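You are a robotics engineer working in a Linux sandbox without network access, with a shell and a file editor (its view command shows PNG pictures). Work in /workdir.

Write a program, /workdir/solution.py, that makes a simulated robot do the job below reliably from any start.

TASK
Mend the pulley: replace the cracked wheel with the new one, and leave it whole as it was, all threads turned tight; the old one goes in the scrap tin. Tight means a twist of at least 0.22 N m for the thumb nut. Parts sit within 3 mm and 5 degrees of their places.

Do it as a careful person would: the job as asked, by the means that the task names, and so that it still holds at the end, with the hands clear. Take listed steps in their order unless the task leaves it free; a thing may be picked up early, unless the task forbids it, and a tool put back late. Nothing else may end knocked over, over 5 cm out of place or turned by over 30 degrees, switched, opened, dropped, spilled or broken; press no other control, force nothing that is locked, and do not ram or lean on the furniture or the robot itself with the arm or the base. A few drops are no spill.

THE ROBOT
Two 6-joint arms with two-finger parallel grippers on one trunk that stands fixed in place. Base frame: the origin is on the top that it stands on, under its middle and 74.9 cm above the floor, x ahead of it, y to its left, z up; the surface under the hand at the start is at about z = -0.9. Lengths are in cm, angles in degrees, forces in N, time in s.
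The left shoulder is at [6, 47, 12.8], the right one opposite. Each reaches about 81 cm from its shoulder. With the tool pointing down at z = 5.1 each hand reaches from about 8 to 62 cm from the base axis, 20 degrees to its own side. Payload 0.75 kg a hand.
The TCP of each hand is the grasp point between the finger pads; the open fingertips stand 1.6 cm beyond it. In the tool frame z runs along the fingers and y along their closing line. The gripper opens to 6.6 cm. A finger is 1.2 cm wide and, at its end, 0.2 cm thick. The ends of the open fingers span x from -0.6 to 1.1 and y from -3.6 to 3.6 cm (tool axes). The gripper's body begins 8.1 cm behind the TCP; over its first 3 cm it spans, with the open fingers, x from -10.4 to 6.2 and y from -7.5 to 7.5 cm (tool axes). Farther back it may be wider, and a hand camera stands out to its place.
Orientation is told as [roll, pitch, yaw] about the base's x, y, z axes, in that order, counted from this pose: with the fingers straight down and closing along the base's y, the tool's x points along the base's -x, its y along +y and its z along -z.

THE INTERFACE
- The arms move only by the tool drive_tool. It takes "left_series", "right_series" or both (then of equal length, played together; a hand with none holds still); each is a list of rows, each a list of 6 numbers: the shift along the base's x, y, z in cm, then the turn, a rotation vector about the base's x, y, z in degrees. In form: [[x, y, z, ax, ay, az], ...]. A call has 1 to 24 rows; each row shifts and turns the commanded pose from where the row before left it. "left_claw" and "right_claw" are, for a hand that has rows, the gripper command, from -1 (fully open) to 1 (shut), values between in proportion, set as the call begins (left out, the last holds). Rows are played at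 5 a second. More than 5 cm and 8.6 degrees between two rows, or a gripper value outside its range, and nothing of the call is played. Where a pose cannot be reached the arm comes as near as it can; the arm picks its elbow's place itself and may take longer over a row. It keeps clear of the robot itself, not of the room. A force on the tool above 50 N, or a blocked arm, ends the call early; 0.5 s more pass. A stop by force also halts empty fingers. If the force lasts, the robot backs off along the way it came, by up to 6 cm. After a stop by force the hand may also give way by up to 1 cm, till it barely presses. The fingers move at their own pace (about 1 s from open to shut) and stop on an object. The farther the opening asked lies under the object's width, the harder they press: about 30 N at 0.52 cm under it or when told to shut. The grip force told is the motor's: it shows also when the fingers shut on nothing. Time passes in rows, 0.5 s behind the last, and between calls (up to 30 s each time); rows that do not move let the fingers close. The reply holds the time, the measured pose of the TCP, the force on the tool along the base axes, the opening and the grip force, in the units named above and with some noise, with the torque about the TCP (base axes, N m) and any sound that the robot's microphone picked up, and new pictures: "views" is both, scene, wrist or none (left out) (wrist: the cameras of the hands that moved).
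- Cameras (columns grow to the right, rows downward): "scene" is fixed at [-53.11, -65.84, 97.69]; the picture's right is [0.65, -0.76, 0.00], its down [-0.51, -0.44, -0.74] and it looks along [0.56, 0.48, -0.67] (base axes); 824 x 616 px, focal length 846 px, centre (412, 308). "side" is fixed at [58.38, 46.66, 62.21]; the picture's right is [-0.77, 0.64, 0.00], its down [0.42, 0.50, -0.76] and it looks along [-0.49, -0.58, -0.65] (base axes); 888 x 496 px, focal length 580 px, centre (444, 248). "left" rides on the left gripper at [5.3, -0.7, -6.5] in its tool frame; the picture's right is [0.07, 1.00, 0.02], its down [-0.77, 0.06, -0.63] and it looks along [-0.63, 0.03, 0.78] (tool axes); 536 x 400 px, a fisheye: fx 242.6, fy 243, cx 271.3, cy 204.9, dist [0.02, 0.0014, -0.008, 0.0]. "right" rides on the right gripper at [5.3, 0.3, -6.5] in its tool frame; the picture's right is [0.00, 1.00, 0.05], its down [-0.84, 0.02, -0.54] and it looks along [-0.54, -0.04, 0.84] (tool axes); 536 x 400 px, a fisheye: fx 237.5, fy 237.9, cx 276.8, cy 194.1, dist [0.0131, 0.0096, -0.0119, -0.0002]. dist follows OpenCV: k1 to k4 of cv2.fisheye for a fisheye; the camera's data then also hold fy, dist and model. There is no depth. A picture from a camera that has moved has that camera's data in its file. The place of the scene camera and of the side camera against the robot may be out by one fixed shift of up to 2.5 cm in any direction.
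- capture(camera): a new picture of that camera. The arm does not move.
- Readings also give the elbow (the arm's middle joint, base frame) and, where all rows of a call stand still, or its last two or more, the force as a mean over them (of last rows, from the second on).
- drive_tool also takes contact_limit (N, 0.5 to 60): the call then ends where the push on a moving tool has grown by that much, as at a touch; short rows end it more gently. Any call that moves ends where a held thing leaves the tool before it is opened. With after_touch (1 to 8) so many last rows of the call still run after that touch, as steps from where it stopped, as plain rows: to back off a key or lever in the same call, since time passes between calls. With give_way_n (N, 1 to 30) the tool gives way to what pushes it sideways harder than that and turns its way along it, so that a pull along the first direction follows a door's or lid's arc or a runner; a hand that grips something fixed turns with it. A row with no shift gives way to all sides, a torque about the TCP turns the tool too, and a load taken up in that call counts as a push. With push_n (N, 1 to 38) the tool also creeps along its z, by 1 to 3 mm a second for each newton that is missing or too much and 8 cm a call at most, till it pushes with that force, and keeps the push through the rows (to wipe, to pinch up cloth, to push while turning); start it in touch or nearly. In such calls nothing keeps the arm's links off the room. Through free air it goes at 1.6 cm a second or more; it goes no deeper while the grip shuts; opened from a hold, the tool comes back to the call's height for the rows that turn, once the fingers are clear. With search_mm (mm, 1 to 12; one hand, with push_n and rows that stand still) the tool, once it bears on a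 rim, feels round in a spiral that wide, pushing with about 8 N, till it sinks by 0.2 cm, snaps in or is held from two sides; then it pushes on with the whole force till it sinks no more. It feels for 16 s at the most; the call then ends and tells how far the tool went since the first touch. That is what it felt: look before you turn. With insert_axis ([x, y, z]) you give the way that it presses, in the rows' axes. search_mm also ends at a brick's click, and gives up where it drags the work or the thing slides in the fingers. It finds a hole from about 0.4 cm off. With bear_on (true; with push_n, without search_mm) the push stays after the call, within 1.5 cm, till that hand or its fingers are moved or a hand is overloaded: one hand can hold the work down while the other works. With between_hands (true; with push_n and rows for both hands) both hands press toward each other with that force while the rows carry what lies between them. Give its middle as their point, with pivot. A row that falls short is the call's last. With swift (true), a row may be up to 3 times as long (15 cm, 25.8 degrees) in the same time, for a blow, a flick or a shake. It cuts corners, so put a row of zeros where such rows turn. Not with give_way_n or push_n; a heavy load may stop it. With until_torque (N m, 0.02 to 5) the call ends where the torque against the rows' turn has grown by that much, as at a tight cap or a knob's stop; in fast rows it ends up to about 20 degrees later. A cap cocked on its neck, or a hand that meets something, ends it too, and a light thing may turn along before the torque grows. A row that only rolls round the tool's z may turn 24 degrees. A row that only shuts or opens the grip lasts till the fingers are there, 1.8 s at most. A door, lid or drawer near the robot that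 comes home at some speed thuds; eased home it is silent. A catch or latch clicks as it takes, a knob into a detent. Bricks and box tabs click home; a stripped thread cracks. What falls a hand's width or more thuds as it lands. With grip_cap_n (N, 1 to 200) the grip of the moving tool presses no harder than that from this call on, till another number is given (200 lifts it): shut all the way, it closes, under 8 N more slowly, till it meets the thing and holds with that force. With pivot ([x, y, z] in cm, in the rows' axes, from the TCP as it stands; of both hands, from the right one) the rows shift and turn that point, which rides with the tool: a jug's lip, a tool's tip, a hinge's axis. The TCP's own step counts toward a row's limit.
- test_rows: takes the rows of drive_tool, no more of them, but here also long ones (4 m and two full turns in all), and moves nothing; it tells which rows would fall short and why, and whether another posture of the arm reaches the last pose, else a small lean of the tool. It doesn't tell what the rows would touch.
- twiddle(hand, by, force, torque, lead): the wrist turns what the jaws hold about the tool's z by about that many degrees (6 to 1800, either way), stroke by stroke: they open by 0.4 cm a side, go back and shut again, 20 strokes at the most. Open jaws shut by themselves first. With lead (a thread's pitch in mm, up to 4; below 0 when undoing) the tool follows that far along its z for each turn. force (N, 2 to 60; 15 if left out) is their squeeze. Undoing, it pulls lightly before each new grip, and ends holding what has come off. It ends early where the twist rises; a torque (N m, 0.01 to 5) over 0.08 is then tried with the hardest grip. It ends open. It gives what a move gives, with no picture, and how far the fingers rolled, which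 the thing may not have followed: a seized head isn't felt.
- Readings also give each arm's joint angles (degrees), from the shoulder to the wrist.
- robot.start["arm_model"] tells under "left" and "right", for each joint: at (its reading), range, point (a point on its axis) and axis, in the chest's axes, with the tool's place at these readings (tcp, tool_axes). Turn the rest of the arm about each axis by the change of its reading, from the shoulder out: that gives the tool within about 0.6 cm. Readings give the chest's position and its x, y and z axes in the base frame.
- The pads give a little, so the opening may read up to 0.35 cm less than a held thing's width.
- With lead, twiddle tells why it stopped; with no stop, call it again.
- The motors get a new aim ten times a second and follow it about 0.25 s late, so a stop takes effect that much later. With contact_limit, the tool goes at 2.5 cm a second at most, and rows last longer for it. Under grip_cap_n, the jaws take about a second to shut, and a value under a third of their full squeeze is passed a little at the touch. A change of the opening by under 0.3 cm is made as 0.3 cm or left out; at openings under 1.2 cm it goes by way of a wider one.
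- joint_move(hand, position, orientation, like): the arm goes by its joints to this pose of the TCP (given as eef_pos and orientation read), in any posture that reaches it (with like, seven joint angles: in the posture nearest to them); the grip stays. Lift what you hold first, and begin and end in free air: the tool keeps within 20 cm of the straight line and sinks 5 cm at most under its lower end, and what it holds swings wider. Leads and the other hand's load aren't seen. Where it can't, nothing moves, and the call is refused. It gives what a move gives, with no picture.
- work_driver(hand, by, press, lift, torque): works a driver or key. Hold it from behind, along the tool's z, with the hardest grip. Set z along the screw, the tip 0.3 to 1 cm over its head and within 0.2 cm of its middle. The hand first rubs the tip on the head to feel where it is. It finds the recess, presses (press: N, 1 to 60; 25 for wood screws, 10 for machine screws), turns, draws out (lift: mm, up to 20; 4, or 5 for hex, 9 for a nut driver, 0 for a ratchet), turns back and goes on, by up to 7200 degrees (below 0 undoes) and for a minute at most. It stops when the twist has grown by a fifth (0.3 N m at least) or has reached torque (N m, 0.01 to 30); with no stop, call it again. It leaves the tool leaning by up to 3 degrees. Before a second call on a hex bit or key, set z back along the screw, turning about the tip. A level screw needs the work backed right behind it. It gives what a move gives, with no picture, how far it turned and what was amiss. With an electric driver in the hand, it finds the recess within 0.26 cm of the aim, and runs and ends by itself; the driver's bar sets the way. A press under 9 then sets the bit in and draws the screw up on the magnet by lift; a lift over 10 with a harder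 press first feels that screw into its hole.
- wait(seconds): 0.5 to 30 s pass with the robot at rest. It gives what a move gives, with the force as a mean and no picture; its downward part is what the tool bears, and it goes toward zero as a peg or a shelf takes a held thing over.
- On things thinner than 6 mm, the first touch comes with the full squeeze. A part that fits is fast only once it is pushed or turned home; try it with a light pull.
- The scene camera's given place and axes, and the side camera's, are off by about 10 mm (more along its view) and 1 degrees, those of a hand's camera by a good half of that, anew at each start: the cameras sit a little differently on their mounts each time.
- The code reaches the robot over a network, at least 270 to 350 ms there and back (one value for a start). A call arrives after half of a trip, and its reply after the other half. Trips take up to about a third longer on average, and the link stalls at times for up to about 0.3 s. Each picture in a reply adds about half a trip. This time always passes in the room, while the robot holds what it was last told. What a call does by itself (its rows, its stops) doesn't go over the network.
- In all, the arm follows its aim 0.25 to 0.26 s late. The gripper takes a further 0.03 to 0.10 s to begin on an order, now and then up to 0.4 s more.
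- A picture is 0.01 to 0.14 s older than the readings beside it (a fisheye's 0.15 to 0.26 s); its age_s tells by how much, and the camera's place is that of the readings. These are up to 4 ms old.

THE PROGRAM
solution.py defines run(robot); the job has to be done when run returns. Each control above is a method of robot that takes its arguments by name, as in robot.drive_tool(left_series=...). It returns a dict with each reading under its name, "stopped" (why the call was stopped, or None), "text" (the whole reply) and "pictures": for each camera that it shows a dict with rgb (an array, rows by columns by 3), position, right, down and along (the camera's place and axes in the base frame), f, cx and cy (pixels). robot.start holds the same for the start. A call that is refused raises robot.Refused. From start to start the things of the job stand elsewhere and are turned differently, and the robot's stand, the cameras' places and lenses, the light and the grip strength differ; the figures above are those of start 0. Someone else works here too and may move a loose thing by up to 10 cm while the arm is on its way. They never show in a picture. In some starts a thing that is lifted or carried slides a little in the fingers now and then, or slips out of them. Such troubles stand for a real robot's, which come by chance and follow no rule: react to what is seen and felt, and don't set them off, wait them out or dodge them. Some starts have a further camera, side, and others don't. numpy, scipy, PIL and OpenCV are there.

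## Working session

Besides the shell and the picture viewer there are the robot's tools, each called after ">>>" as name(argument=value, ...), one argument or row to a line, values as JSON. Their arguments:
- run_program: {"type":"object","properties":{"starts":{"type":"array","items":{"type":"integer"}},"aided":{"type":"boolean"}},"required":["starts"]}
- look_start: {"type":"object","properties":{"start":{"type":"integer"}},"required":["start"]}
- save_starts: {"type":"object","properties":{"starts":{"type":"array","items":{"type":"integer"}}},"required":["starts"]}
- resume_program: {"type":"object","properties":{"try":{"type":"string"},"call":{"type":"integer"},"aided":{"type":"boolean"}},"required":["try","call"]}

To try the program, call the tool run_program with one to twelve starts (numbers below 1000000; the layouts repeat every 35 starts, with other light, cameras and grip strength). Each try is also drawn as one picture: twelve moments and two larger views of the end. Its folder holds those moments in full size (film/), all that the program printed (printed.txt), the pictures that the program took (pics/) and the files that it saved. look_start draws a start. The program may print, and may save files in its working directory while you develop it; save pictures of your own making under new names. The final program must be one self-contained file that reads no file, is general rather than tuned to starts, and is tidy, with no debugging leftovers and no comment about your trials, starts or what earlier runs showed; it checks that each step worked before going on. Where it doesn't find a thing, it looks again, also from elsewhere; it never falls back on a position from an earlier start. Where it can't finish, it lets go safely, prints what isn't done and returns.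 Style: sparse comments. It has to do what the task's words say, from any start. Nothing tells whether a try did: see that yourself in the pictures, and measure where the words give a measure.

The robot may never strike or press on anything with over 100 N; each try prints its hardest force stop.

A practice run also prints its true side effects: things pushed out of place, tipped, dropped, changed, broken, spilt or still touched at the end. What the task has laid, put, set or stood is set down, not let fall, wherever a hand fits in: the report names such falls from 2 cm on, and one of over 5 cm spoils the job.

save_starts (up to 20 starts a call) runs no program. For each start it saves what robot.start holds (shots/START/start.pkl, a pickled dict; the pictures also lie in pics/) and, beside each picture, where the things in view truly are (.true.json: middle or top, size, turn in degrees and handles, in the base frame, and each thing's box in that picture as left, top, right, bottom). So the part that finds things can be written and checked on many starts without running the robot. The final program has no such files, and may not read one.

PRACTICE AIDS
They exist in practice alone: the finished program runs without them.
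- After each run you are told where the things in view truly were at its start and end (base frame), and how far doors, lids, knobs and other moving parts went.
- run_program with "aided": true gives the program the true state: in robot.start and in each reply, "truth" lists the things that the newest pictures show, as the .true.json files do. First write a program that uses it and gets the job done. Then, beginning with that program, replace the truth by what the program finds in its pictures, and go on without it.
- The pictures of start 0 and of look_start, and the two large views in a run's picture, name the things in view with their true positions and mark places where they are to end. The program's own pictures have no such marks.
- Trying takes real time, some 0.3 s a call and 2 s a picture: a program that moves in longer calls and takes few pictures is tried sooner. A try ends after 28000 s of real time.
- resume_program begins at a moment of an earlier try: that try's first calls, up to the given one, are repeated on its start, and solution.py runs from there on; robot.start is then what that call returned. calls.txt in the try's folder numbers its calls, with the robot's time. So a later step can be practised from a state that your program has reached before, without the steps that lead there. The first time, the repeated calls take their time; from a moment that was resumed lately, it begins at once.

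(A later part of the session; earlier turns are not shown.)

```bash
cd /workdir && cat src/50_job.py
```

```text
# ---------------------------------------------------------------- the job

CRUISE = 14.0  # the hand's height over the table when it carries
LOOKOUTS = [(20, 22, 25), (7, 23, 25)]
MORE_LOOKOUTS = [(14, 32, 22), (26, 30, 22), (17, 12, 22), (21, 3, 22)]
REST = (20, 35, 24)
TIGHT, TIGHT_ENOUGH = 0.36, 0.28  # N m over the twist of a nut that runs free


class Job:
    def __init__(self, robot):
        self.robot = robot
        self.arms = [Arm(robot, "left"), Arm(robot, "right")]
        self.bench = Bench()
        self.nuts = [Nut(1.0, stud) for stud in STUDS]
        self.strap = Strap(1.0, np.zeros(2))
        self.bench.things = [*self.nuts, self.strap, *(Wheel(1.0, stud) for stud in STUDS)]
        for part in self.bench.things:
            part.seated = part.home = True
        self.old = self.new = self.tin = None

    # ---- moving about

    def use(self, arm):
        for other in self.arms:
            if other is not arm:
                self.rest(other)
        return arm

    def rest(self, arm):
        position = np.array(REST) * [1, arm.sign, 1]
        if norm(arm.place[:3] - position) > 3:
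            self.travel(arm, position, arm.roll_for(position, 0))

    def rise(self, arm):
        z = self.bench.z + CRUISE
        if arm.place[2] < z - 0.5:
            arm.go(np.r_[arm.place[:2], z], step=1.0 if arm.held else 1.6)

    def travel(self, arm, position, roll):
        """Go to a place at or above cruising height, round whatever stands in the way."""
        if self.bench.pose is None:
            return arm.go(position, roll)
        self.rise(arm)
        start, end = arm.place, np.r_[position, roll]
        middle = (start + end) / 2
        vias = np.array([middle] + [[x, y, middle[2], turned] for x in range(9, 28, 3) for y in range(-28, 29, 4)
                                    for turned in (start[3], middle[3], end[3])])
        parts = np.linspace(0, 1, 14)[:, None, None]
        paths = np.r_[start + parts * (vias - start), vias + parts * (end - vias)]
        room = self.bench.clearance(arm, paths.reshape(-1, 4), arm.opening, arm.held).reshape(len(paths), -1)
        room = np.minimum(room, np.minimum(arm.stretch(paths) - 14, MAX_REACH + 2 - arm.stretch(paths)))
        lack = np.maximum(min(2.0, room[0, 0], room[-1, 0]) - room.min(0), 0)
        choice = np.argmin(40 * lack + norm(vias - start) + norm(end - vias) + (np.arange(len(vias)) > 0))
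        note('travel', arm.side, start, end, vias[choice] if choice else '', room[:, choice].min())  #dbg
        if choice:
            arm.go(vias[choice, :3], vias[choice, 3])
        arm.go(position, roll)

    def hover(self, arm, place):
        self.travel(arm, np.r_[place[:2], self.bench.z + CRUISE], place[3])

    def grip_places(self, arm, thing, positions, yaws):
        """The hand's places for holding a thing whose foot is at the positions."""
        middle = arm.grasp[:3, 3] if arm.held is thing else [thing.grip_x, 0, TIP + thing.tips]
        hands = positions + np.c_[middle[0] * np.cos(yaws) + middle[1] * np.sin(yaws),
                                  middle[0] * np.sin(yaws) - middle[1] * np.cos(yaws), middle[2] + 0 * yaws]
        return np.c_[hands, arm.roll_for(hands, yaws)]

    def grip_place(self, arm, thing, position, yaw):
        return self.grip_places(arm, thing, position, np.array([yaw]))[0]

    def best_yaw(self, arm, thing, pose, square=False):
        """The hand's yaw that leaves most room when it holds the thing at the pose."""
        yaws = yaw_of(pose) + np.arange(0, 360, 180 if thing.oblong or square else 10) * DEG
        places = self.grip_places(arm, thing, pose[:3, 3], yaws)
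        room = np.min([self.bench.clearance(arm, places + [0, 0, lift, 0], self.open_for(thing), thing)
                       for lift in (0, 4, 8, 12)], 0)
        finger_room = self.bench.clearance(arm, places, self.open_for(thing), thing)
        score = np.minimum(room, 2.5) - 0.1 * np.abs(places[:, 3]) - 99 * (np.abs(places[:, 3]) > MAX_ROLL)
        note('best_yaw', thing.name, places[score.argmax()], room[score.argmax()])  #dbg
        return yaws[score.argmax()]

    @staticmethod
    def open_for(thing):
        return min(thing.width + 1.5, FULL_OPENING)

    # ---- looking

    def survey(self):
        """Find the pulley and the loose things, and calibrate both hands on the way."""
        bench, views, sightings = self.bench, [], []
        for arm in self.arms:
            x, y, z = arm.position
            for index, lookout in enumerate([(22, np.clip(arm.sign * y, 10, 36), max(z, 26)), *LOOKOUTS]):
                position = np.array(lookout) * [1, arm.sign, 1]
                arm.go(position, arm.roll_for(position, 0), opening=FULL_OPENING)
                if index:
                    arm.look()
                    views.append((arm, arm.reply["pictures"][arm.side], arm.joints))
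            self.rest(arm)
            pictures = [self.robot.start["pictures"][arm.side]] + [view[1] for view in views if view[0] is arm]
            blend = Shot(dict(pictures[0], rgb=np.mean([picture["rgb"] for picture in pictures], 0)))
            arm.mount, agreement = fit_mount(blend, arm.mount)
            note('mount', agreement)  #dbg
            if agreement < 0.6:
                raise Trouble(f"the {arm.side} camera does not show its fingers")

        def sight(arm, picture, joints):
            shot = arm.shot(picture, joints)
            guesses = [] if bench.pose is None else [bench.pose]
            pose, agreement = bench.fit_pulley(shot, guesses + bench.spot_pulley(shot), spread_of(1.5, 4))
            note('sighting', arm.side, agreement, pose[:3, 3])  #dbg
            if agreement > 0.7:
                sightings.append((arm, joints, view_from(shot.pose, pose, bench.scale)))
                if bench.pose is None:
                    bench.pose = level(pose[:3, 3], yaw_of(pose))
                self.calibrate(sightings)

        for view in views:
            sight(*view)
        if not sightings:
            raise Trouble("the pulley was not found")
        main = self.nearest_arm(bench.pose[:3, 3])
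        for arm in sorted(self.arms, key=lambda arm: arm is main):
            near, far = sorted(STUDS, key=lambda stud: arm.stretch(bench.point(stud, 0)))
            for stud, z in [(near, 18)] + [(near, 14), (far, 14)] * (arm is main):
                place = self.sighting_place(arm, stud, bench.z + z)
                self.travel(self.use(arm), place[:3], place[3])
                arm.look()
                views.append((arm, arm.reply["pictures"][arm.side], arm.joints))
                sight(*views[-1])
        shots = [arm.shot(picture, joints) for arm, picture, joints in views]
        self.tell_wheels_apart(shots)
        self.tin = Tin(1.0)
        for thing in (self.tin, self.new):
            bench.things.append(thing)
            if not self.recognise(thing, shots):
                self.search(thing)
        bench.map_table(shots)

    def calibrate(self, sightings):
        """Fit the pulley's pose and size, and the joints' offsets, to the sightings of it."""
        bench, first = self.bench, self.bench.pose
        spread = np.r_[3, 3, 3, 0.2, 0.06, [1.5 * DEG] * 12]

        def residuals(guess):
            values = guess * spread
            bench.pose, bench.scale = nudged(first, np.r_[values[:3], 0, 0, values[3]]), 1 + values[4]
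            self.arms[0].offset, self.arms[1].offset = values[5:11], values[11:]
            misses = [guess]
            for arm, joints, view in sightings:
                seen = arm.forward(joints + arm.offset)[0] @ arm.mount @ inverse(
                    frame(view[:3, 3] * bench.scale, view[:3, :3]))
                misses.append(gap(seen, bench.pose) / spread_of(0.05 * (norm(view[:3, 3]) / 22) ** 2, 0.3))
            return np.concatenate(misses)

        misses = residuals(least_squares(residuals, np.zeros(len(spread)), loss="soft_l1", f_scale=2).x)
        note('calibrate', bench.pose[:3, 3], bench.scale * 100, self.arms[0].offset / DEG, self.arms[1].offset / DEG, norm(misses[17:].reshape(-1, 6)))  #dbg
        for part in bench.things:
            part.scale, part.pose = bench.scale, bench.seat_of(part)

    def tell_wheels_apart(self, shots):
        """The cracked wheel is the one that is weathered brown."""
        bench = self.bench
        wheels = [thing for thing in bench.things if isinstance(thing, Wheel)]
        sides = at_height([[x, y] for x in (-0.8, 0, 0.8) for y in (-2.35, 2.35)], Wheel.body.high) * bench.scale
        whiteness = [np.mean([sample(shot.layers["white"] * shot.clear, shot.pixels(carry(wheel.pose, sides)))
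                              for shot in shots]) for wheel in wheels]
        note('whiteness', *whiteness)  #dbg
        if abs(whiteness[0] - whiteness[1]) < 0.15:
            raise Trouble("the cracked wheel cannot be told from the good one")
        worn = wheels[np.argmin(whiteness)]
        self.old, self.new = CrackedWheel(bench.scale, worn.seat), Wheel(bench.scale, worn.seat)
        self.old.pose, self.old.seated = worn.pose, True
        bench.things[bench.things.index(worn)] = self.old

    def nearest_arm(self, *positions):
        return min(self.arms, key=lambda arm: max(arm.stretch(position) for position in positions))

    def recognise(self, thing, shots, grid=TABLE):
        """Find a loose thing in the pictures, and note its pose."""
        spotted = sorted(((*self.bench.spot(shot, thing, grid), shot) for shot in shots), key=lambda row: -row[0])
        for score, guess, shot in spotted[:3]:
            if score > 0.45:
                spread = spread_of((1, 1, 0.1), (0.01, 0.01, 5 if thing.oblong else 0.01))
                pose, agreement = fit_pose(shot, [guess], thing.scale, thing.rims, spread)
                note('recognise', thing.name, score, agreement, guess[:3, 3], pose[:3, 3], yaw_of(pose) / DEG)  #dbg
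                if agreement > 0.5 or score > 0.7:
                    thing.pose = pose if agreement > 0.5 else guess
                    return True
        note('not recognised', thing.name, [row[0] for row in spotted])  #dbg
        return False

    def search(self, thing):
        """Look for a thing from all lookouts, the nearest first."""
        lookouts = [(arm, np.array(lookout) * [1, arm.sign, 1]) for arm in self.arms
                    for lookout in LOOKOUTS + MORE_LOOKOUTS]
        if thing.pose is not None:
            lookouts.sort(key=lambda lookout: norm(lookout[1] - thing.position))
        for arm, position in lookouts:
            self.travel(self.use(arm), position, arm.roll_for(position, 0))
            if self.recognise(thing, [self.look(arm)]):
                return
        raise Trouble(f"the {thing.name} was not found")

    def look(self, arm):
        shot = arm.look()
        if arm.held:
            outline = shot.pixels(carry(arm.grasp, arm.held.corners(40)), arm.mount)
            shot.mask(cv2.convexHull(outline.astype(np.float32))[:, 0])
        return shot

    def confirm(self, arm, thing):
        """Look at a loose thing from above. Tells whether it still lies where it did."""
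        before = thing.pose
        x, y, _ = before[:3, 3]
        if not self.recognise(thing, [self.look(arm)], Grid((x - 19, x + 19), (y - 19, y + 19), 0.3)):
            self.search(thing)
            return False
        turned = thing.oblong and abs(wrap(yaw_of(thing.pose) - yaw_of(before), np.pi)) > 12 * DEG
        return norm(thing.position[:2] - [x, y]) < 1.5 and not turned

    def sighting_place(self, arm, stud, z):
        """The hand's place over a stud, or as near as it gets, with its camera over that end of the board."""
        position = np.r_[self.bench.point(stud, 0)[:2], z]
        outward = position[:2] - self.bench.pose[:2, 3]
        limit = MAX_REACH - 0.6 * max(z - self.bench.z - CRUISE, 0)
        position[:2] = arm.shoulder + (position[:2] - arm.shoulder) * min(1, limit / arm.stretch(position))
        roll = arm.roll_for(position, np.arctan2(-outward[1], -outward[0]))
        return np.r_[position, np.clip(roll, -MAX_ROLL, MAX_ROLL)]

    def take_bearings(self, arm, stud):
        """Correct the arm's offsets by a close look at the pulley."""
        bench = self.bench
        self.hover(arm, self.sighting_place(arm, stud, bench.z + CRUISE))
        for spread in (spread_of(0.3, 0.15), spread_of(1, 1)):
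            shot = self.look(arm)
            seen, agreement = bench.fit_pulley(shot, [bench.pose], spread)
            note('bearings', agreement, gap(bench.pose @ inverse(seen) @ arm.pose, arm.pose) / spread_of(1, 1))  #dbg
            if agreement > 0.65:
                arm.offset = arm.solve(bench.pose @ inverse(seen) @ arm.pose, arm.joints + arm.offset) - arm.joints
                shot.pose = arm.pose @ arm.mount
                return shot
        raise Trouble("the pulley is not seen where it should be")

    def check_grasp(self, arm):
        """See how the held thing sits in the fingers."""
        thing = arm.held
        arm.look()
        if not self.grips(arm, thing):
            raise Trouble(f"the {thing.name} is no longer in the fingers")
        shot = Shot(arm.reply["pictures"][arm.side], arm.mount)
        guesses = [nudged(arm.grasp, [x, 0, z]) for z in (0, 0.5) for x in (0, 0.6, -0.6)]
        grasp, agreement = fit_pose(shot, guesses, thing.scale, thing.rims, spread_of((0.3, 0.1, 0.3), (0.5, 3, 0.5)))
        note('grasp', thing.name, agreement, arm.grasp[:3, 3], grasp[:3, 3], grasp[:2, 2] / DEG, grasp[1, 0] / DEG)  #dbg
        if agreement > 0.45:
            arm.grasp = grasp

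    @staticmethod
    def grips(arm, thing):
        return -0.5 < arm.opening - thing.width < 0.2 and arm.reading("gripper_force") > 5

    # ---- taking and putting

    def bring(self, thing, put, goal=None):
        """Take a thing and put it, by way of the table where no arm reaches both ends."""
        def attempt():
            arm = next((arm for arm in self.arms if arm.held is thing), None) or self.take(thing, goal)
            if goal is not None and not arm.reaches(goal()):
                self.lay_down(arm, thing, self.arms)
                arm = self.take(thing, goal)
            put(arm, thing)

        self.persist(attempt)

    def persist(self, step, attempts=7):
        for left in reversed(range(attempts)):
            try:
                return step()
            except Trouble as trouble:
                note('TROUBLE', trouble)  #dbg
                self.recover()
                if not left:
                    raise
                print(f"Trying again: {trouble}")

    def recover(self):
        for arm in self.arms:
            if arm.held:
                arm.play([arm.aim] * 3)
                if not self.grips(arm, arm.held):
                    below = arm.pose @ arm.grasp
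                    arm.held.pose, arm.held = level([*below[:2, 3], self.bench.z], yaw_of(below)), None
            if not arm.held and arm.reading("gripper_force") > 5:
                arm.set_opening(arm.opening + 1.5)
            self.rise(arm)

    def take(self, thing, goal=None):
        """Pick a thing up, if possible with an arm that also reaches the goal. Returns that arm."""
        for _ in range(4):
            arm = self.nearest_arm(thing.position, *([goal()] if goal else []))
            if not arm.reaches(thing.position):
                arm = self.nearest_arm(thing.position)
            self.use(arm)
            if thing.seated and isinstance(thing, Nut):
                self.unscrew(arm, thing)
                break
            yaw = self.best_yaw(arm, thing, thing.pose, thing.seated)
            arm.set_opening(FULL_OPENING)
            if thing.seated:
                self.take_bearings(arm, self.stud_for(thing, yaw))
            self.hover(arm, self.grip_place(arm, thing, thing.position, yaw))
            if thing.seated or self.confirm(arm, thing):
                self.close_on(arm, thing, yaw)
                break
        else:
            raise Trouble(f"the {thing.name} keeps moving")
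        arm.held, arm.grasp = thing, inverse(arm.pose) @ thing.pose
        thing.pose, thing.seated = None, False
        self.rise(arm)
        self.check_grasp(arm)
        return arm

    def stud_for(self, thing, yaw):
        """The stud that a part goes on; for the strap, the one on the camera's side."""
        return STUDS[int(np.cos(yaw - yaw_of(self.bench.pose)) < 0)] if thing is self.strap else thing.seat

    def close_on(self, arm, thing, yaw):
        """Lower the open fingers round a thing, with a last look on the way, and shut them."""
        entry = (thing.body.high * thing.scale - thing.tips + 0.3) * UP
        place = self.grip_place(arm, thing, thing.position, yaw)
        arm.go(arm.above(place[:3] + entry, 2.0), place[3], opening=self.open_for(thing))
        spread = spread_of((0.5, 0.5, 0.02 if thing.seated else 0.3), (0.01, 0.01, 3 if thing.oblong else 0.01))
        pose, agreement = fit_pose(arm.look(), [thing.pose], thing.scale, thing.rims, spread)
        note('close_on', thing.name, agreement, thing.position, gap(pose, thing.pose) / spread_of(1, 1))  #dbg
        if not thing.seated:
            if agreement < 0.5:
                raise Trouble(f"the {thing.name} is not seen under the hand")
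            thing.pose = pose
        if thing.oblong:
            yaw += wrap(yaw_of(thing.pose) - yaw, np.pi)
        place = self.grip_place(arm, thing, thing.position, yaw)
        arm.go(arm.above(place[:3] + entry, 1.7), place[3])
        arm.creep(place[:3] + entry)
        if arm.sink(place[2]) > place[2] + 0.45:
            raise Trouble(f"the fingers did not get round the {thing.name}")
        note('down', arm.position - place[:3], st(arm))  #dbg
        arm.set_opening(0)
        note('shut', arm.position - place[:3], thing.width, st(arm))  #dbg
        if not self.grips(arm, thing):
            raise Trouble(f"the fingers missed the {thing.name}")

    def set_down(self, arm, thing, place):
        """Lower the held thing until it rests, and let go."""
        arm.go(arm.above(place[:3] + 3 * UP, 1.7), place[3])
        arm.creep(place[:3] + 3 * UP)
        arm.go(place[:3] + 1.0 * UP, step=0.4, learn=0)
        height = arm.sink(place[2] - 1.6) - place[2]
        note('set_down', thing.name, height, st(arm))  #dbg
        if height > 0.8:
            raise Trouble(f"the {thing.name} met something before it was down")
        self.let_go(arm)
        self.rise(arm)

    def let_go(self, arm):
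        thing = arm.held
        arm.relax()
        pose = arm.pose @ arm.grasp
        thing.pose, arm.held = level(pose[:3, 3], yaw_of(pose)), None
        arm.set_opening(self.open_for(thing))

    def lay_down(self, arm, thing, takers=None):
        """Lay the held thing on bare table, within reach of the takers."""
        bench, takers = self.bench, takers or [arm]
        spots = at_height(Grid((0, 36), (-36, 36), 0.7).xy.reshape(-1, 2), bench.z)
        stretch = np.array([taker.stretch(spots) for taker in takers])
        spots = spots[(stretch.max(0) < MAX_REACH - 0.7) & (stretch.min(0) > 22)]
        spots = spots[bench.room(spots + 0.5 * UP, [thing]) > thing.width / 2]
        spots = spots[Tin.body.distance(carry(inverse(self.tin.pose), spots)[:, :2]) > 0]
        if not len(spots):
            raise Trouble(f"there is no room to lay the {thing.name} down")
        yaws = np.tile(yaw_of(bench.pose) + np.arange(0, 360, 45) * DEG, len(spots))
        spots = np.repeat(spots, 8, 0)
        places = self.grip_places(arm, thing, spots, yaws)
        room = np.min([bench.clearance(arm, places + [0, 0, lift, 0], self.open_for(thing), thing)
                       for lift in (0, 6, 12)], 0)
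        shared = np.all([other.reaches(spots - [0, 6 * arm.sign, 0]) for other in self.arms], 0)
        score = (np.minimum(room, 3.5) - 0.04 * norm(spots - bench.pose[:3, 3]) - 0.1 * np.abs(places[:, 3])
                 - 1.0 * shared - 99 * (np.abs(places[:, 3]) > MAX_ROLL))
        choice = score.argmax()
        note('lay_down', thing.name, places[choice], room[choice])  #dbg
        self.hover(arm, places[choice])
        self.check_grasp(arm)
        self.set_down(arm, thing, self.grip_place(arm, thing, spots[choice], yaws[choice]))

    def scrap(self, arm, wheel):
        tin = self.tin
        for _ in range(3):
            yaw = self.best_yaw(arm, wheel, nudged(tin.pose, Tin.floor * UP))
            place = self.grip_place(arm, wheel, tin.position, yaw)
            self.travel(self.use(arm), np.r_[place[:2], self.bench.z + 20], place[3])
            if self.confirm(arm, tin):
                break
            if not arm.reaches(tin.position):
                raise Trouble("the tin has been moved out of this arm's reach")
        else:
            raise Trouble("the tin keeps moving")
        self.check_grasp(arm)
        self.set_down(arm, wheel, self.grip_place(arm, wheel, np.r_[tin.position[:2], self.bench.z + Tin.floor], yaw))

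    def seat(self, arm, part):
        """Put a wheel or the strap on the studs."""
        bench, seat = self.bench, self.bench.seat_of(part)
        yaw = self.best_yaw(arm, part, seat, square=True)
        self.take_bearings(arm, self.stud_for(part, yaw))
        self.slip_on(arm, part, seat[:3, 3], yaw, 0.4)
        self.let_go(arm)
        part.pose, part.seated = seat, True
        self.rise(arm)
        pose, agreement = fit_pose(arm.look(), [seat], part.scale, part.rims, spread_of(0.5, (2, 2, 2)))
        note('seated', part.name, agreement, gap(pose, seat) / spread_of(1, 1))  #dbg

    def slip_on(self, arm, part, position, yaw, tolerance):
        """Lower the held part over the studs until its foot is at the position."""
        entry = (self.bench.point(part.seat, STUD_TOP)[2] + 0.3 - position[2]) * UP
        place = self.grip_place(arm, part, position, yaw)
        arm.go(arm.above(place[:3] + entry, 2.2), place[3])
        self.check_grasp(arm)
        place = self.grip_place(arm, part, position, yaw)
        arm.creep(place[:3] + entry)
        note('entry', part.name, arm.position - place[:3] - entry, st(arm))  #dbg
        height = arm.sink(place[2] - 1.0) - place[2]
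        note('sunk', part.name, arm.position - place[:3], st(arm))  #dbg
        for _ in range(2):
            if height > tolerance / 2:
                arm.jiggle()
                height = arm.sink(place[2] - 1.0) - place[2]
                note('jiggled', part.name, arm.position - place[:3], st(arm))  #dbg
        if height > tolerance:
            raise Trouble(f"the {part.name} did not go over the stud")

    # ---- the threads

    def stroke_range(self, arm, nut):
        """The widest run of rolls in which the hand can turn over a nut."""
        rolls = np.linspace(-MAX_ROLL, MAX_ROLL, 55)
        places = np.c_[np.tile(self.bench.point(nut.seat, nut.seat_height + 4.5), (len(rolls), 1)), rolls]
        room = self.bench.clearance(arm, places, self.open_for(nut))
        runs = np.split(rolls, np.flatnonzero(room < min(1.2, np.median(room))))
        widest = max(runs, key=len)
        note('stroke_range', widest[[0, -1]] / DEG, room.min())  #dbg
        return widest[0], widest[-1]

    def grip_nut(self, arm, nut, roll):
        """Take hold of a nut that is on its thread."""
        arm.set_opening(self.open_for(nut))
        shot = self.take_bearings(arm, nut.seat)
        seat = self.bench.seat_of(nut)
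        pose, agreement = fit_pose(shot, [nut.pose, seat], nut.scale, nut.rims, spread_of((0.01, 0.01, 0.5), 0.01))
        note('grip_nut', agreement, gap(pose, seat)[:3])  #dbg
        if agreement < 0.5:
            raise Trouble("the nut is not seen on its stud")
        nut.pose = nudged(seat, UP * np.clip(pose[2, 3] - seat[2, 3], 0, THREAD * nut.scale))
        position = nut.position + (TIP + nut.tips) * UP
        arm.go(arm.above(position + 1.2 * UP, 1.9), roll)
        arm.creep(position + 1.2 * UP)
        if abs(arm.sink(position[2]) - position[2]) > 0.3:
            raise Trouble("the fingers did not get round the nut")
        self.shut_on_nut(arm, nut)

    def shut_on_nut(self, arm, nut):
        arm.set_opening(0)
        note('shut_on_nut', arm.position - arm.place[:3], st(arm))  #dbg
        if not self.grips(arm, nut) or norm(arm.position - arm.place[:3]) > 0.45:
            raise Trouble("the fingers missed the nut")

    def regrip_nut(self, arm, nut, roll):
        arm.set_opening(self.open_for(nut))
        arm.twist(roll - arm.place[3])
        self.shut_on_nut(arm, nut)

    def turn_nut(self, arm, nut, angle, **options):
        """Turn the gripped nut, following its thread. Tells whether its twist ended the stroke."""
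        lead, (z, roll) = PITCH * nut.scale / (2 * np.pi), arm.place[2:]
        stopped = arm.twist(angle, lead * angle, **options)
        arm.place[2] = z + lead * (arm.place[3] - roll)
        nut.pose = nudged(nut.pose, (arm.place[2] - z) * UP)
        note('turn_nut', angle / DEG, arm.position - arm.place[:3], st(arm), tr('thumb nut'))  #dbg
        if not self.grips(arm, nut):
            raise Trouble("the fingers came off the nut")
        return stopped

    @staticmethod
    def comes_off(arm):
        """Try the gripped nut with a light pull."""
        place, z = arm.place, arm.position[2]
        arm.go(np.r_[place[:2], z + 0.6], step=0.3, learn=0)
        note('pull', arm.position[2] - z, st(arm))  #dbg
        if arm.position[2] > z + 0.3:
            return True
        arm.place = place
        arm.twist(0)
        return False

    def unscrew(self, arm, nut):
        low, high = self.stroke_range(arm, nut)
        self.grip_nut(arm, nut, low)
        nut.home = False
        for _ in range(int(20 * np.pi / (high - low))):
            self.turn_nut(arm, nut, high - low)
            z = arm.position[2]
            if nut.position[2] > self.bench.point(nut.seat, nut.seat_height + THREAD / 2)[2] and self.comes_off(arm):
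                nut.pose = nudged(nut.pose, (arm.position[2] - z) * UP)
                return
            self.regrip_nut(arm, nut, low)
        raise Trouble("the nut does not come off")

    def start_nut(self, arm, nut):
        """Set the held nut on its stud and turn it until the thread has taken."""
        low, high = self.stroke_range(arm, nut)
        start = self.bench.point(nut.seat, nut.seat_height + THREAD)
        self.take_bearings(arm, nut.seat)
        self.slip_on(arm, nut, start, arm.heading(start) + high - DEG, 0.3)
        arm.place[2] = arm.position[2] - 0.5
        nut.pose = level(start)
        self.turn_nut(arm, nut, low - arm.place[3], rate=14 * DEG)
        arm.place[2] = arm.position[2]
        if self.comes_off(arm):
            raise Trouble("the thread did not take")
        arm.held, nut.seated = None, True
        arm.set_opening(self.open_for(nut))
        self.rise(arm)

    def tighten(self, nut):
        arm = self.use(self.nearest_arm(self.bench.pose[:3, 3]))
        low, high = self.stroke_range(arm, nut)
        nearly_home = self.bench.point(nut.seat, nut.seat_height + 1.8 * PITCH)[2]
        self.grip_nut(arm, nut, high)
        running = []
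        for _ in range(int(30 * np.pi / (high - low))):
            self.turn_nut(arm, nut, -4 * DEG)
            running.append(arm.reading("wrist_torque")[2])
            rate = 20 * DEG if nut.position[2] > nearly_home else 5 * DEG
            if self.turn_nut(arm, nut, low - arm.place[3], rate=rate, until_torque=0.17):
                if arm.place[3] < low + 40 * DEG:
                    self.regrip_nut(arm, nut, high)
                twists = []
                while len(twists) < 14 and max(twists, default=0) < TIGHT:
                    self.turn_nut(arm, nut, -2 * DEG)
                    twists.append(arm.reading("wrist_torque")[2] - min(np.median(running), 0.15))
                note('twists', np.array(twists), np.array(running))  #dbg
                if max(twists) >= TIGHT or sorted(twists)[-2] >= TIGHT_ENOUGH:
                    arm.set_opening(self.open_for(nut))
                    nut.pose, nut.home = self.bench.seat_of(nut), True
                    return self.rise(arm)
            self.regrip_nut(arm, nut, high)
        raise Trouble("the nut does not come tight")

    # ---- the whole

    def steps(self):
        def seat_of(part):
            return lambda: self.bench.seat_of(part)[:3, 3]

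        def middle():
            return self.bench.pose[:3, 3]

        steps = [("find the pulley, the new wheel and the tin", self.survey)]
        steps += [("take a nut off", lambda nut=nut: self.bring(nut, self.lay_down, middle)) for nut in self.nuts]
        steps += [
            ("take the strap off", lambda: self.bring(self.strap, self.lay_down)),
            ("put the cracked wheel in the tin", lambda: self.bring(self.old, self.scrap, lambda: self.tin.position)),
            ("fit the new wheel", lambda: self.bring(self.new, self.seat, seat_of(self.new))),
            ("put the strap back", lambda: self.bring(self.strap, self.seat, middle)),
        ]
        for nut in self.nuts:
            steps += [("put a nut back", lambda nut=nut: self.bring(nut, self.start_nut, middle)),
                      ("tighten that nut", lambda nut=nut: self.persist(lambda: self.tighten(nut)))]
        return steps

    def withdraw(self):
        for arm in self.arms:
            if arm.held:
                self.lay_down(arm, arm.held)
        self.use(None)


def run(robot):
    job = Job(robot)
    steps = job.steps()
    try:
        while steps:
            note('STEP', steps[0][0])  #dbg
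            steps[0][1]()
            steps.pop(0)
        print("The pulley is mended.")
    except (Trouble, robot.Refused) as trouble:
        print(f"Gave up: {trouble}. Not done: {'; '.join(name for name, _ in steps)}.")
    try:
        job.withdraw()
    except (Trouble, robot.Refused) as trouble:
        print(f"The hands could not be cleared: {trouble}")
```

```bash
cd /workdir; cat dev/build.py dev/log.py dev/lib.py dev/calls.py dev/mont.py
```

```text
import glob,sys
src=''.join(open(f).read() for f in sorted(glob.glob('/workdir/src/*.py')))
if 'final' in sys.argv:
    src=''.join(l for l in src.splitlines(True) if '#dbg' not in l)
else:
    src+=open('/workdir/dev/log.py').read()+'''
_run = run
def run(robot):
    r = Log(robot)
    try: _run(r)
    except Exception: traceback.print_exc(); note('CRASH', traceback.format_exc())
    finally: r.save()
'''
    for f in sys.argv[1:]: src+=open(f).read()
open('/workdir/solution.py','w').write(src)
compile(src,'solution.py','exec')


import pickle, time, traceback
np.set_printoptions(precision=2, suppress=True, linewidth=200)
NOTES = []
class Log:
    def __init__(s, robot):
        s.r = robot; s.start = robot.start; s.Refused = robot.Refused; s.log = [('start', {}, robot.start)]; s.last = robot.start
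        Log.me = s
    def __getattr__(s, n):
        f = getattr(s.r, n)
        def g(**k):
            o = f(**k); s.log.append((n, k, o))
            if 'left_eef_pos' in o: s.last = o
            if o.get('stopped'): note('STOPPED', o['stopped'])
            return o
        return g
    def save(s):
        pickle.dump(s.log, open('log.pkl', 'wb'))
        open('notes.txt', 'w').write('\n'.join(NOTES) + '\n')
def note(*a):
    NOTES.append(f"[{len(Log.me.log)-1} t={Log.me.last['time']:.0f}] " + ' '.join(f'{x:.2f}' if isinstance(x, (float, np.floating)) else str(x) for x in a))
def st(a):
    return f"p={a.position} roll={a.roll/DEG:.1f} lag={(a.aim-a.sag-a.joints)/DEG} F={a.reading('force')} Tz={a.reading('wrist_torque')[2]} w={a.opening} g={a.reading('gripper_force')} " + str([l for l in a.reply['text'].split('\n') if not l.startswith(('left', 'right', 'chest', 'time'))] or '')
def tr(name):
    return [(t['centre'], t['yaw'], t['tilt']) for t in Log.me.last.get('truth', []) if t['name'] == name and 'centre' in t]
import glob,json,pickle,sys,time
sys.path.insert(0,'/workdir/dev')
for _f in sorted(glob.glob('/workdir/src/*.py')): exec(compile(open(_f).read(),_f,'exec'))
from mont import mont
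np.set_printoptions(precision=2,suppress=True,linewidth=200)
def truth(i):
    T={}
    for j in (i%35,i%35+35):
      for f in glob.glob(f'/workdir/shots/{j}/pics/*.true.json'):
        for t in json.load(open(f))['things']:
            if 'centre' not in t:
                T.setdefault(t['name'],dict(t,centre=t['top']));continue
            n=t['name']
            if n=='wheel': n='new' if t['centre'][2]<2 else 'good'
            T[n]=t
    T['s']=T['pulley strap']['size'][0]/13.2;T['z0']=T['new']['foot_top_z'][0]
    T['B']=level([*T['pulley strap']['centre'][:2],T['z0']],(T['pulley strap']['yaw']%180)*DEG)
    return T
def start(i): return pickle.load(open(f'/workdir/shots/{i}/start.pkl','rb'))
def bgr(x): return np.clip(x[...,::-1],0,255).astype(np.uint8).copy()
import pickle,sys,numpy as np
np.set_printoptions(precision=2,suppress=True,linewidth=200)
L=pickle.load(open(sys.argv[1]+'/log.pkl','rb'))
for i in range(int(sys.argv[2]),min(len(L),int(sys.argv[3])+1)):
    n,k,o=L[i];h='left' if 'left_series' in k else 'right'
    if 'left_eef_pos' not in o: print(i,n,k);continue
    rows=np.array(k.get(h+'_series',[[0]*6]))
    print(i,h[0],len(rows),rows.sum(0),{a.replace(h+'_',''):(round(b,2) if isinstance(b,float) else b) for a,b in k.items() if 'series' not in a and b is not False},'t',o['time'],*[o[h+'_'+x] for x in('eef_pos','orientation','force','wrist_torque','gripper_width','gripper_force')],*[l for l in o['text'].split('\n') if not l.startswith(('left_','right_','chest','time','left joints','right joints'))])
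import sys,cv2,numpy as np
def mont(files,out,cols,scale=1.0,labels=None):
    ims=[]
    for i,f in enumerate(files):
        im=cv2.imread(f) if isinstance(f,str) else f.copy()
        im=cv2.resize(im,None,fx=scale,fy=scale,interpolation=cv2.INTER_AREA if scale<1 else cv2.INTER_CUBIC)
        if labels: cv2.putText(im,str(labels[i]),(5,20),0,0.6,(0,0,255),2)
        ims.append(im)
    h=max(i.shape[0] for i in ims);w=max(i.shape[1] for i in ims)
    rows=(len(ims)+cols-1)//cols
    M=np.zeros((rows*h,cols*w,3),np.uint8)
    for k,im in enumerate(ims): M[k//cols*h:k//cols*h+im.shape[0],k%cols*w:k%cols*w+im.shape[1]]=im
    cv2.imwrite(out,M)
if __name__=='__main__':
    mont(sys.argv[4:],sys.argv[1],int(sys.argv[2]),float(sys.argv[3]),[ '/'.join(f.replace('pics/','').split('/')[-2:]) for f in sys.argv[4:]])
```

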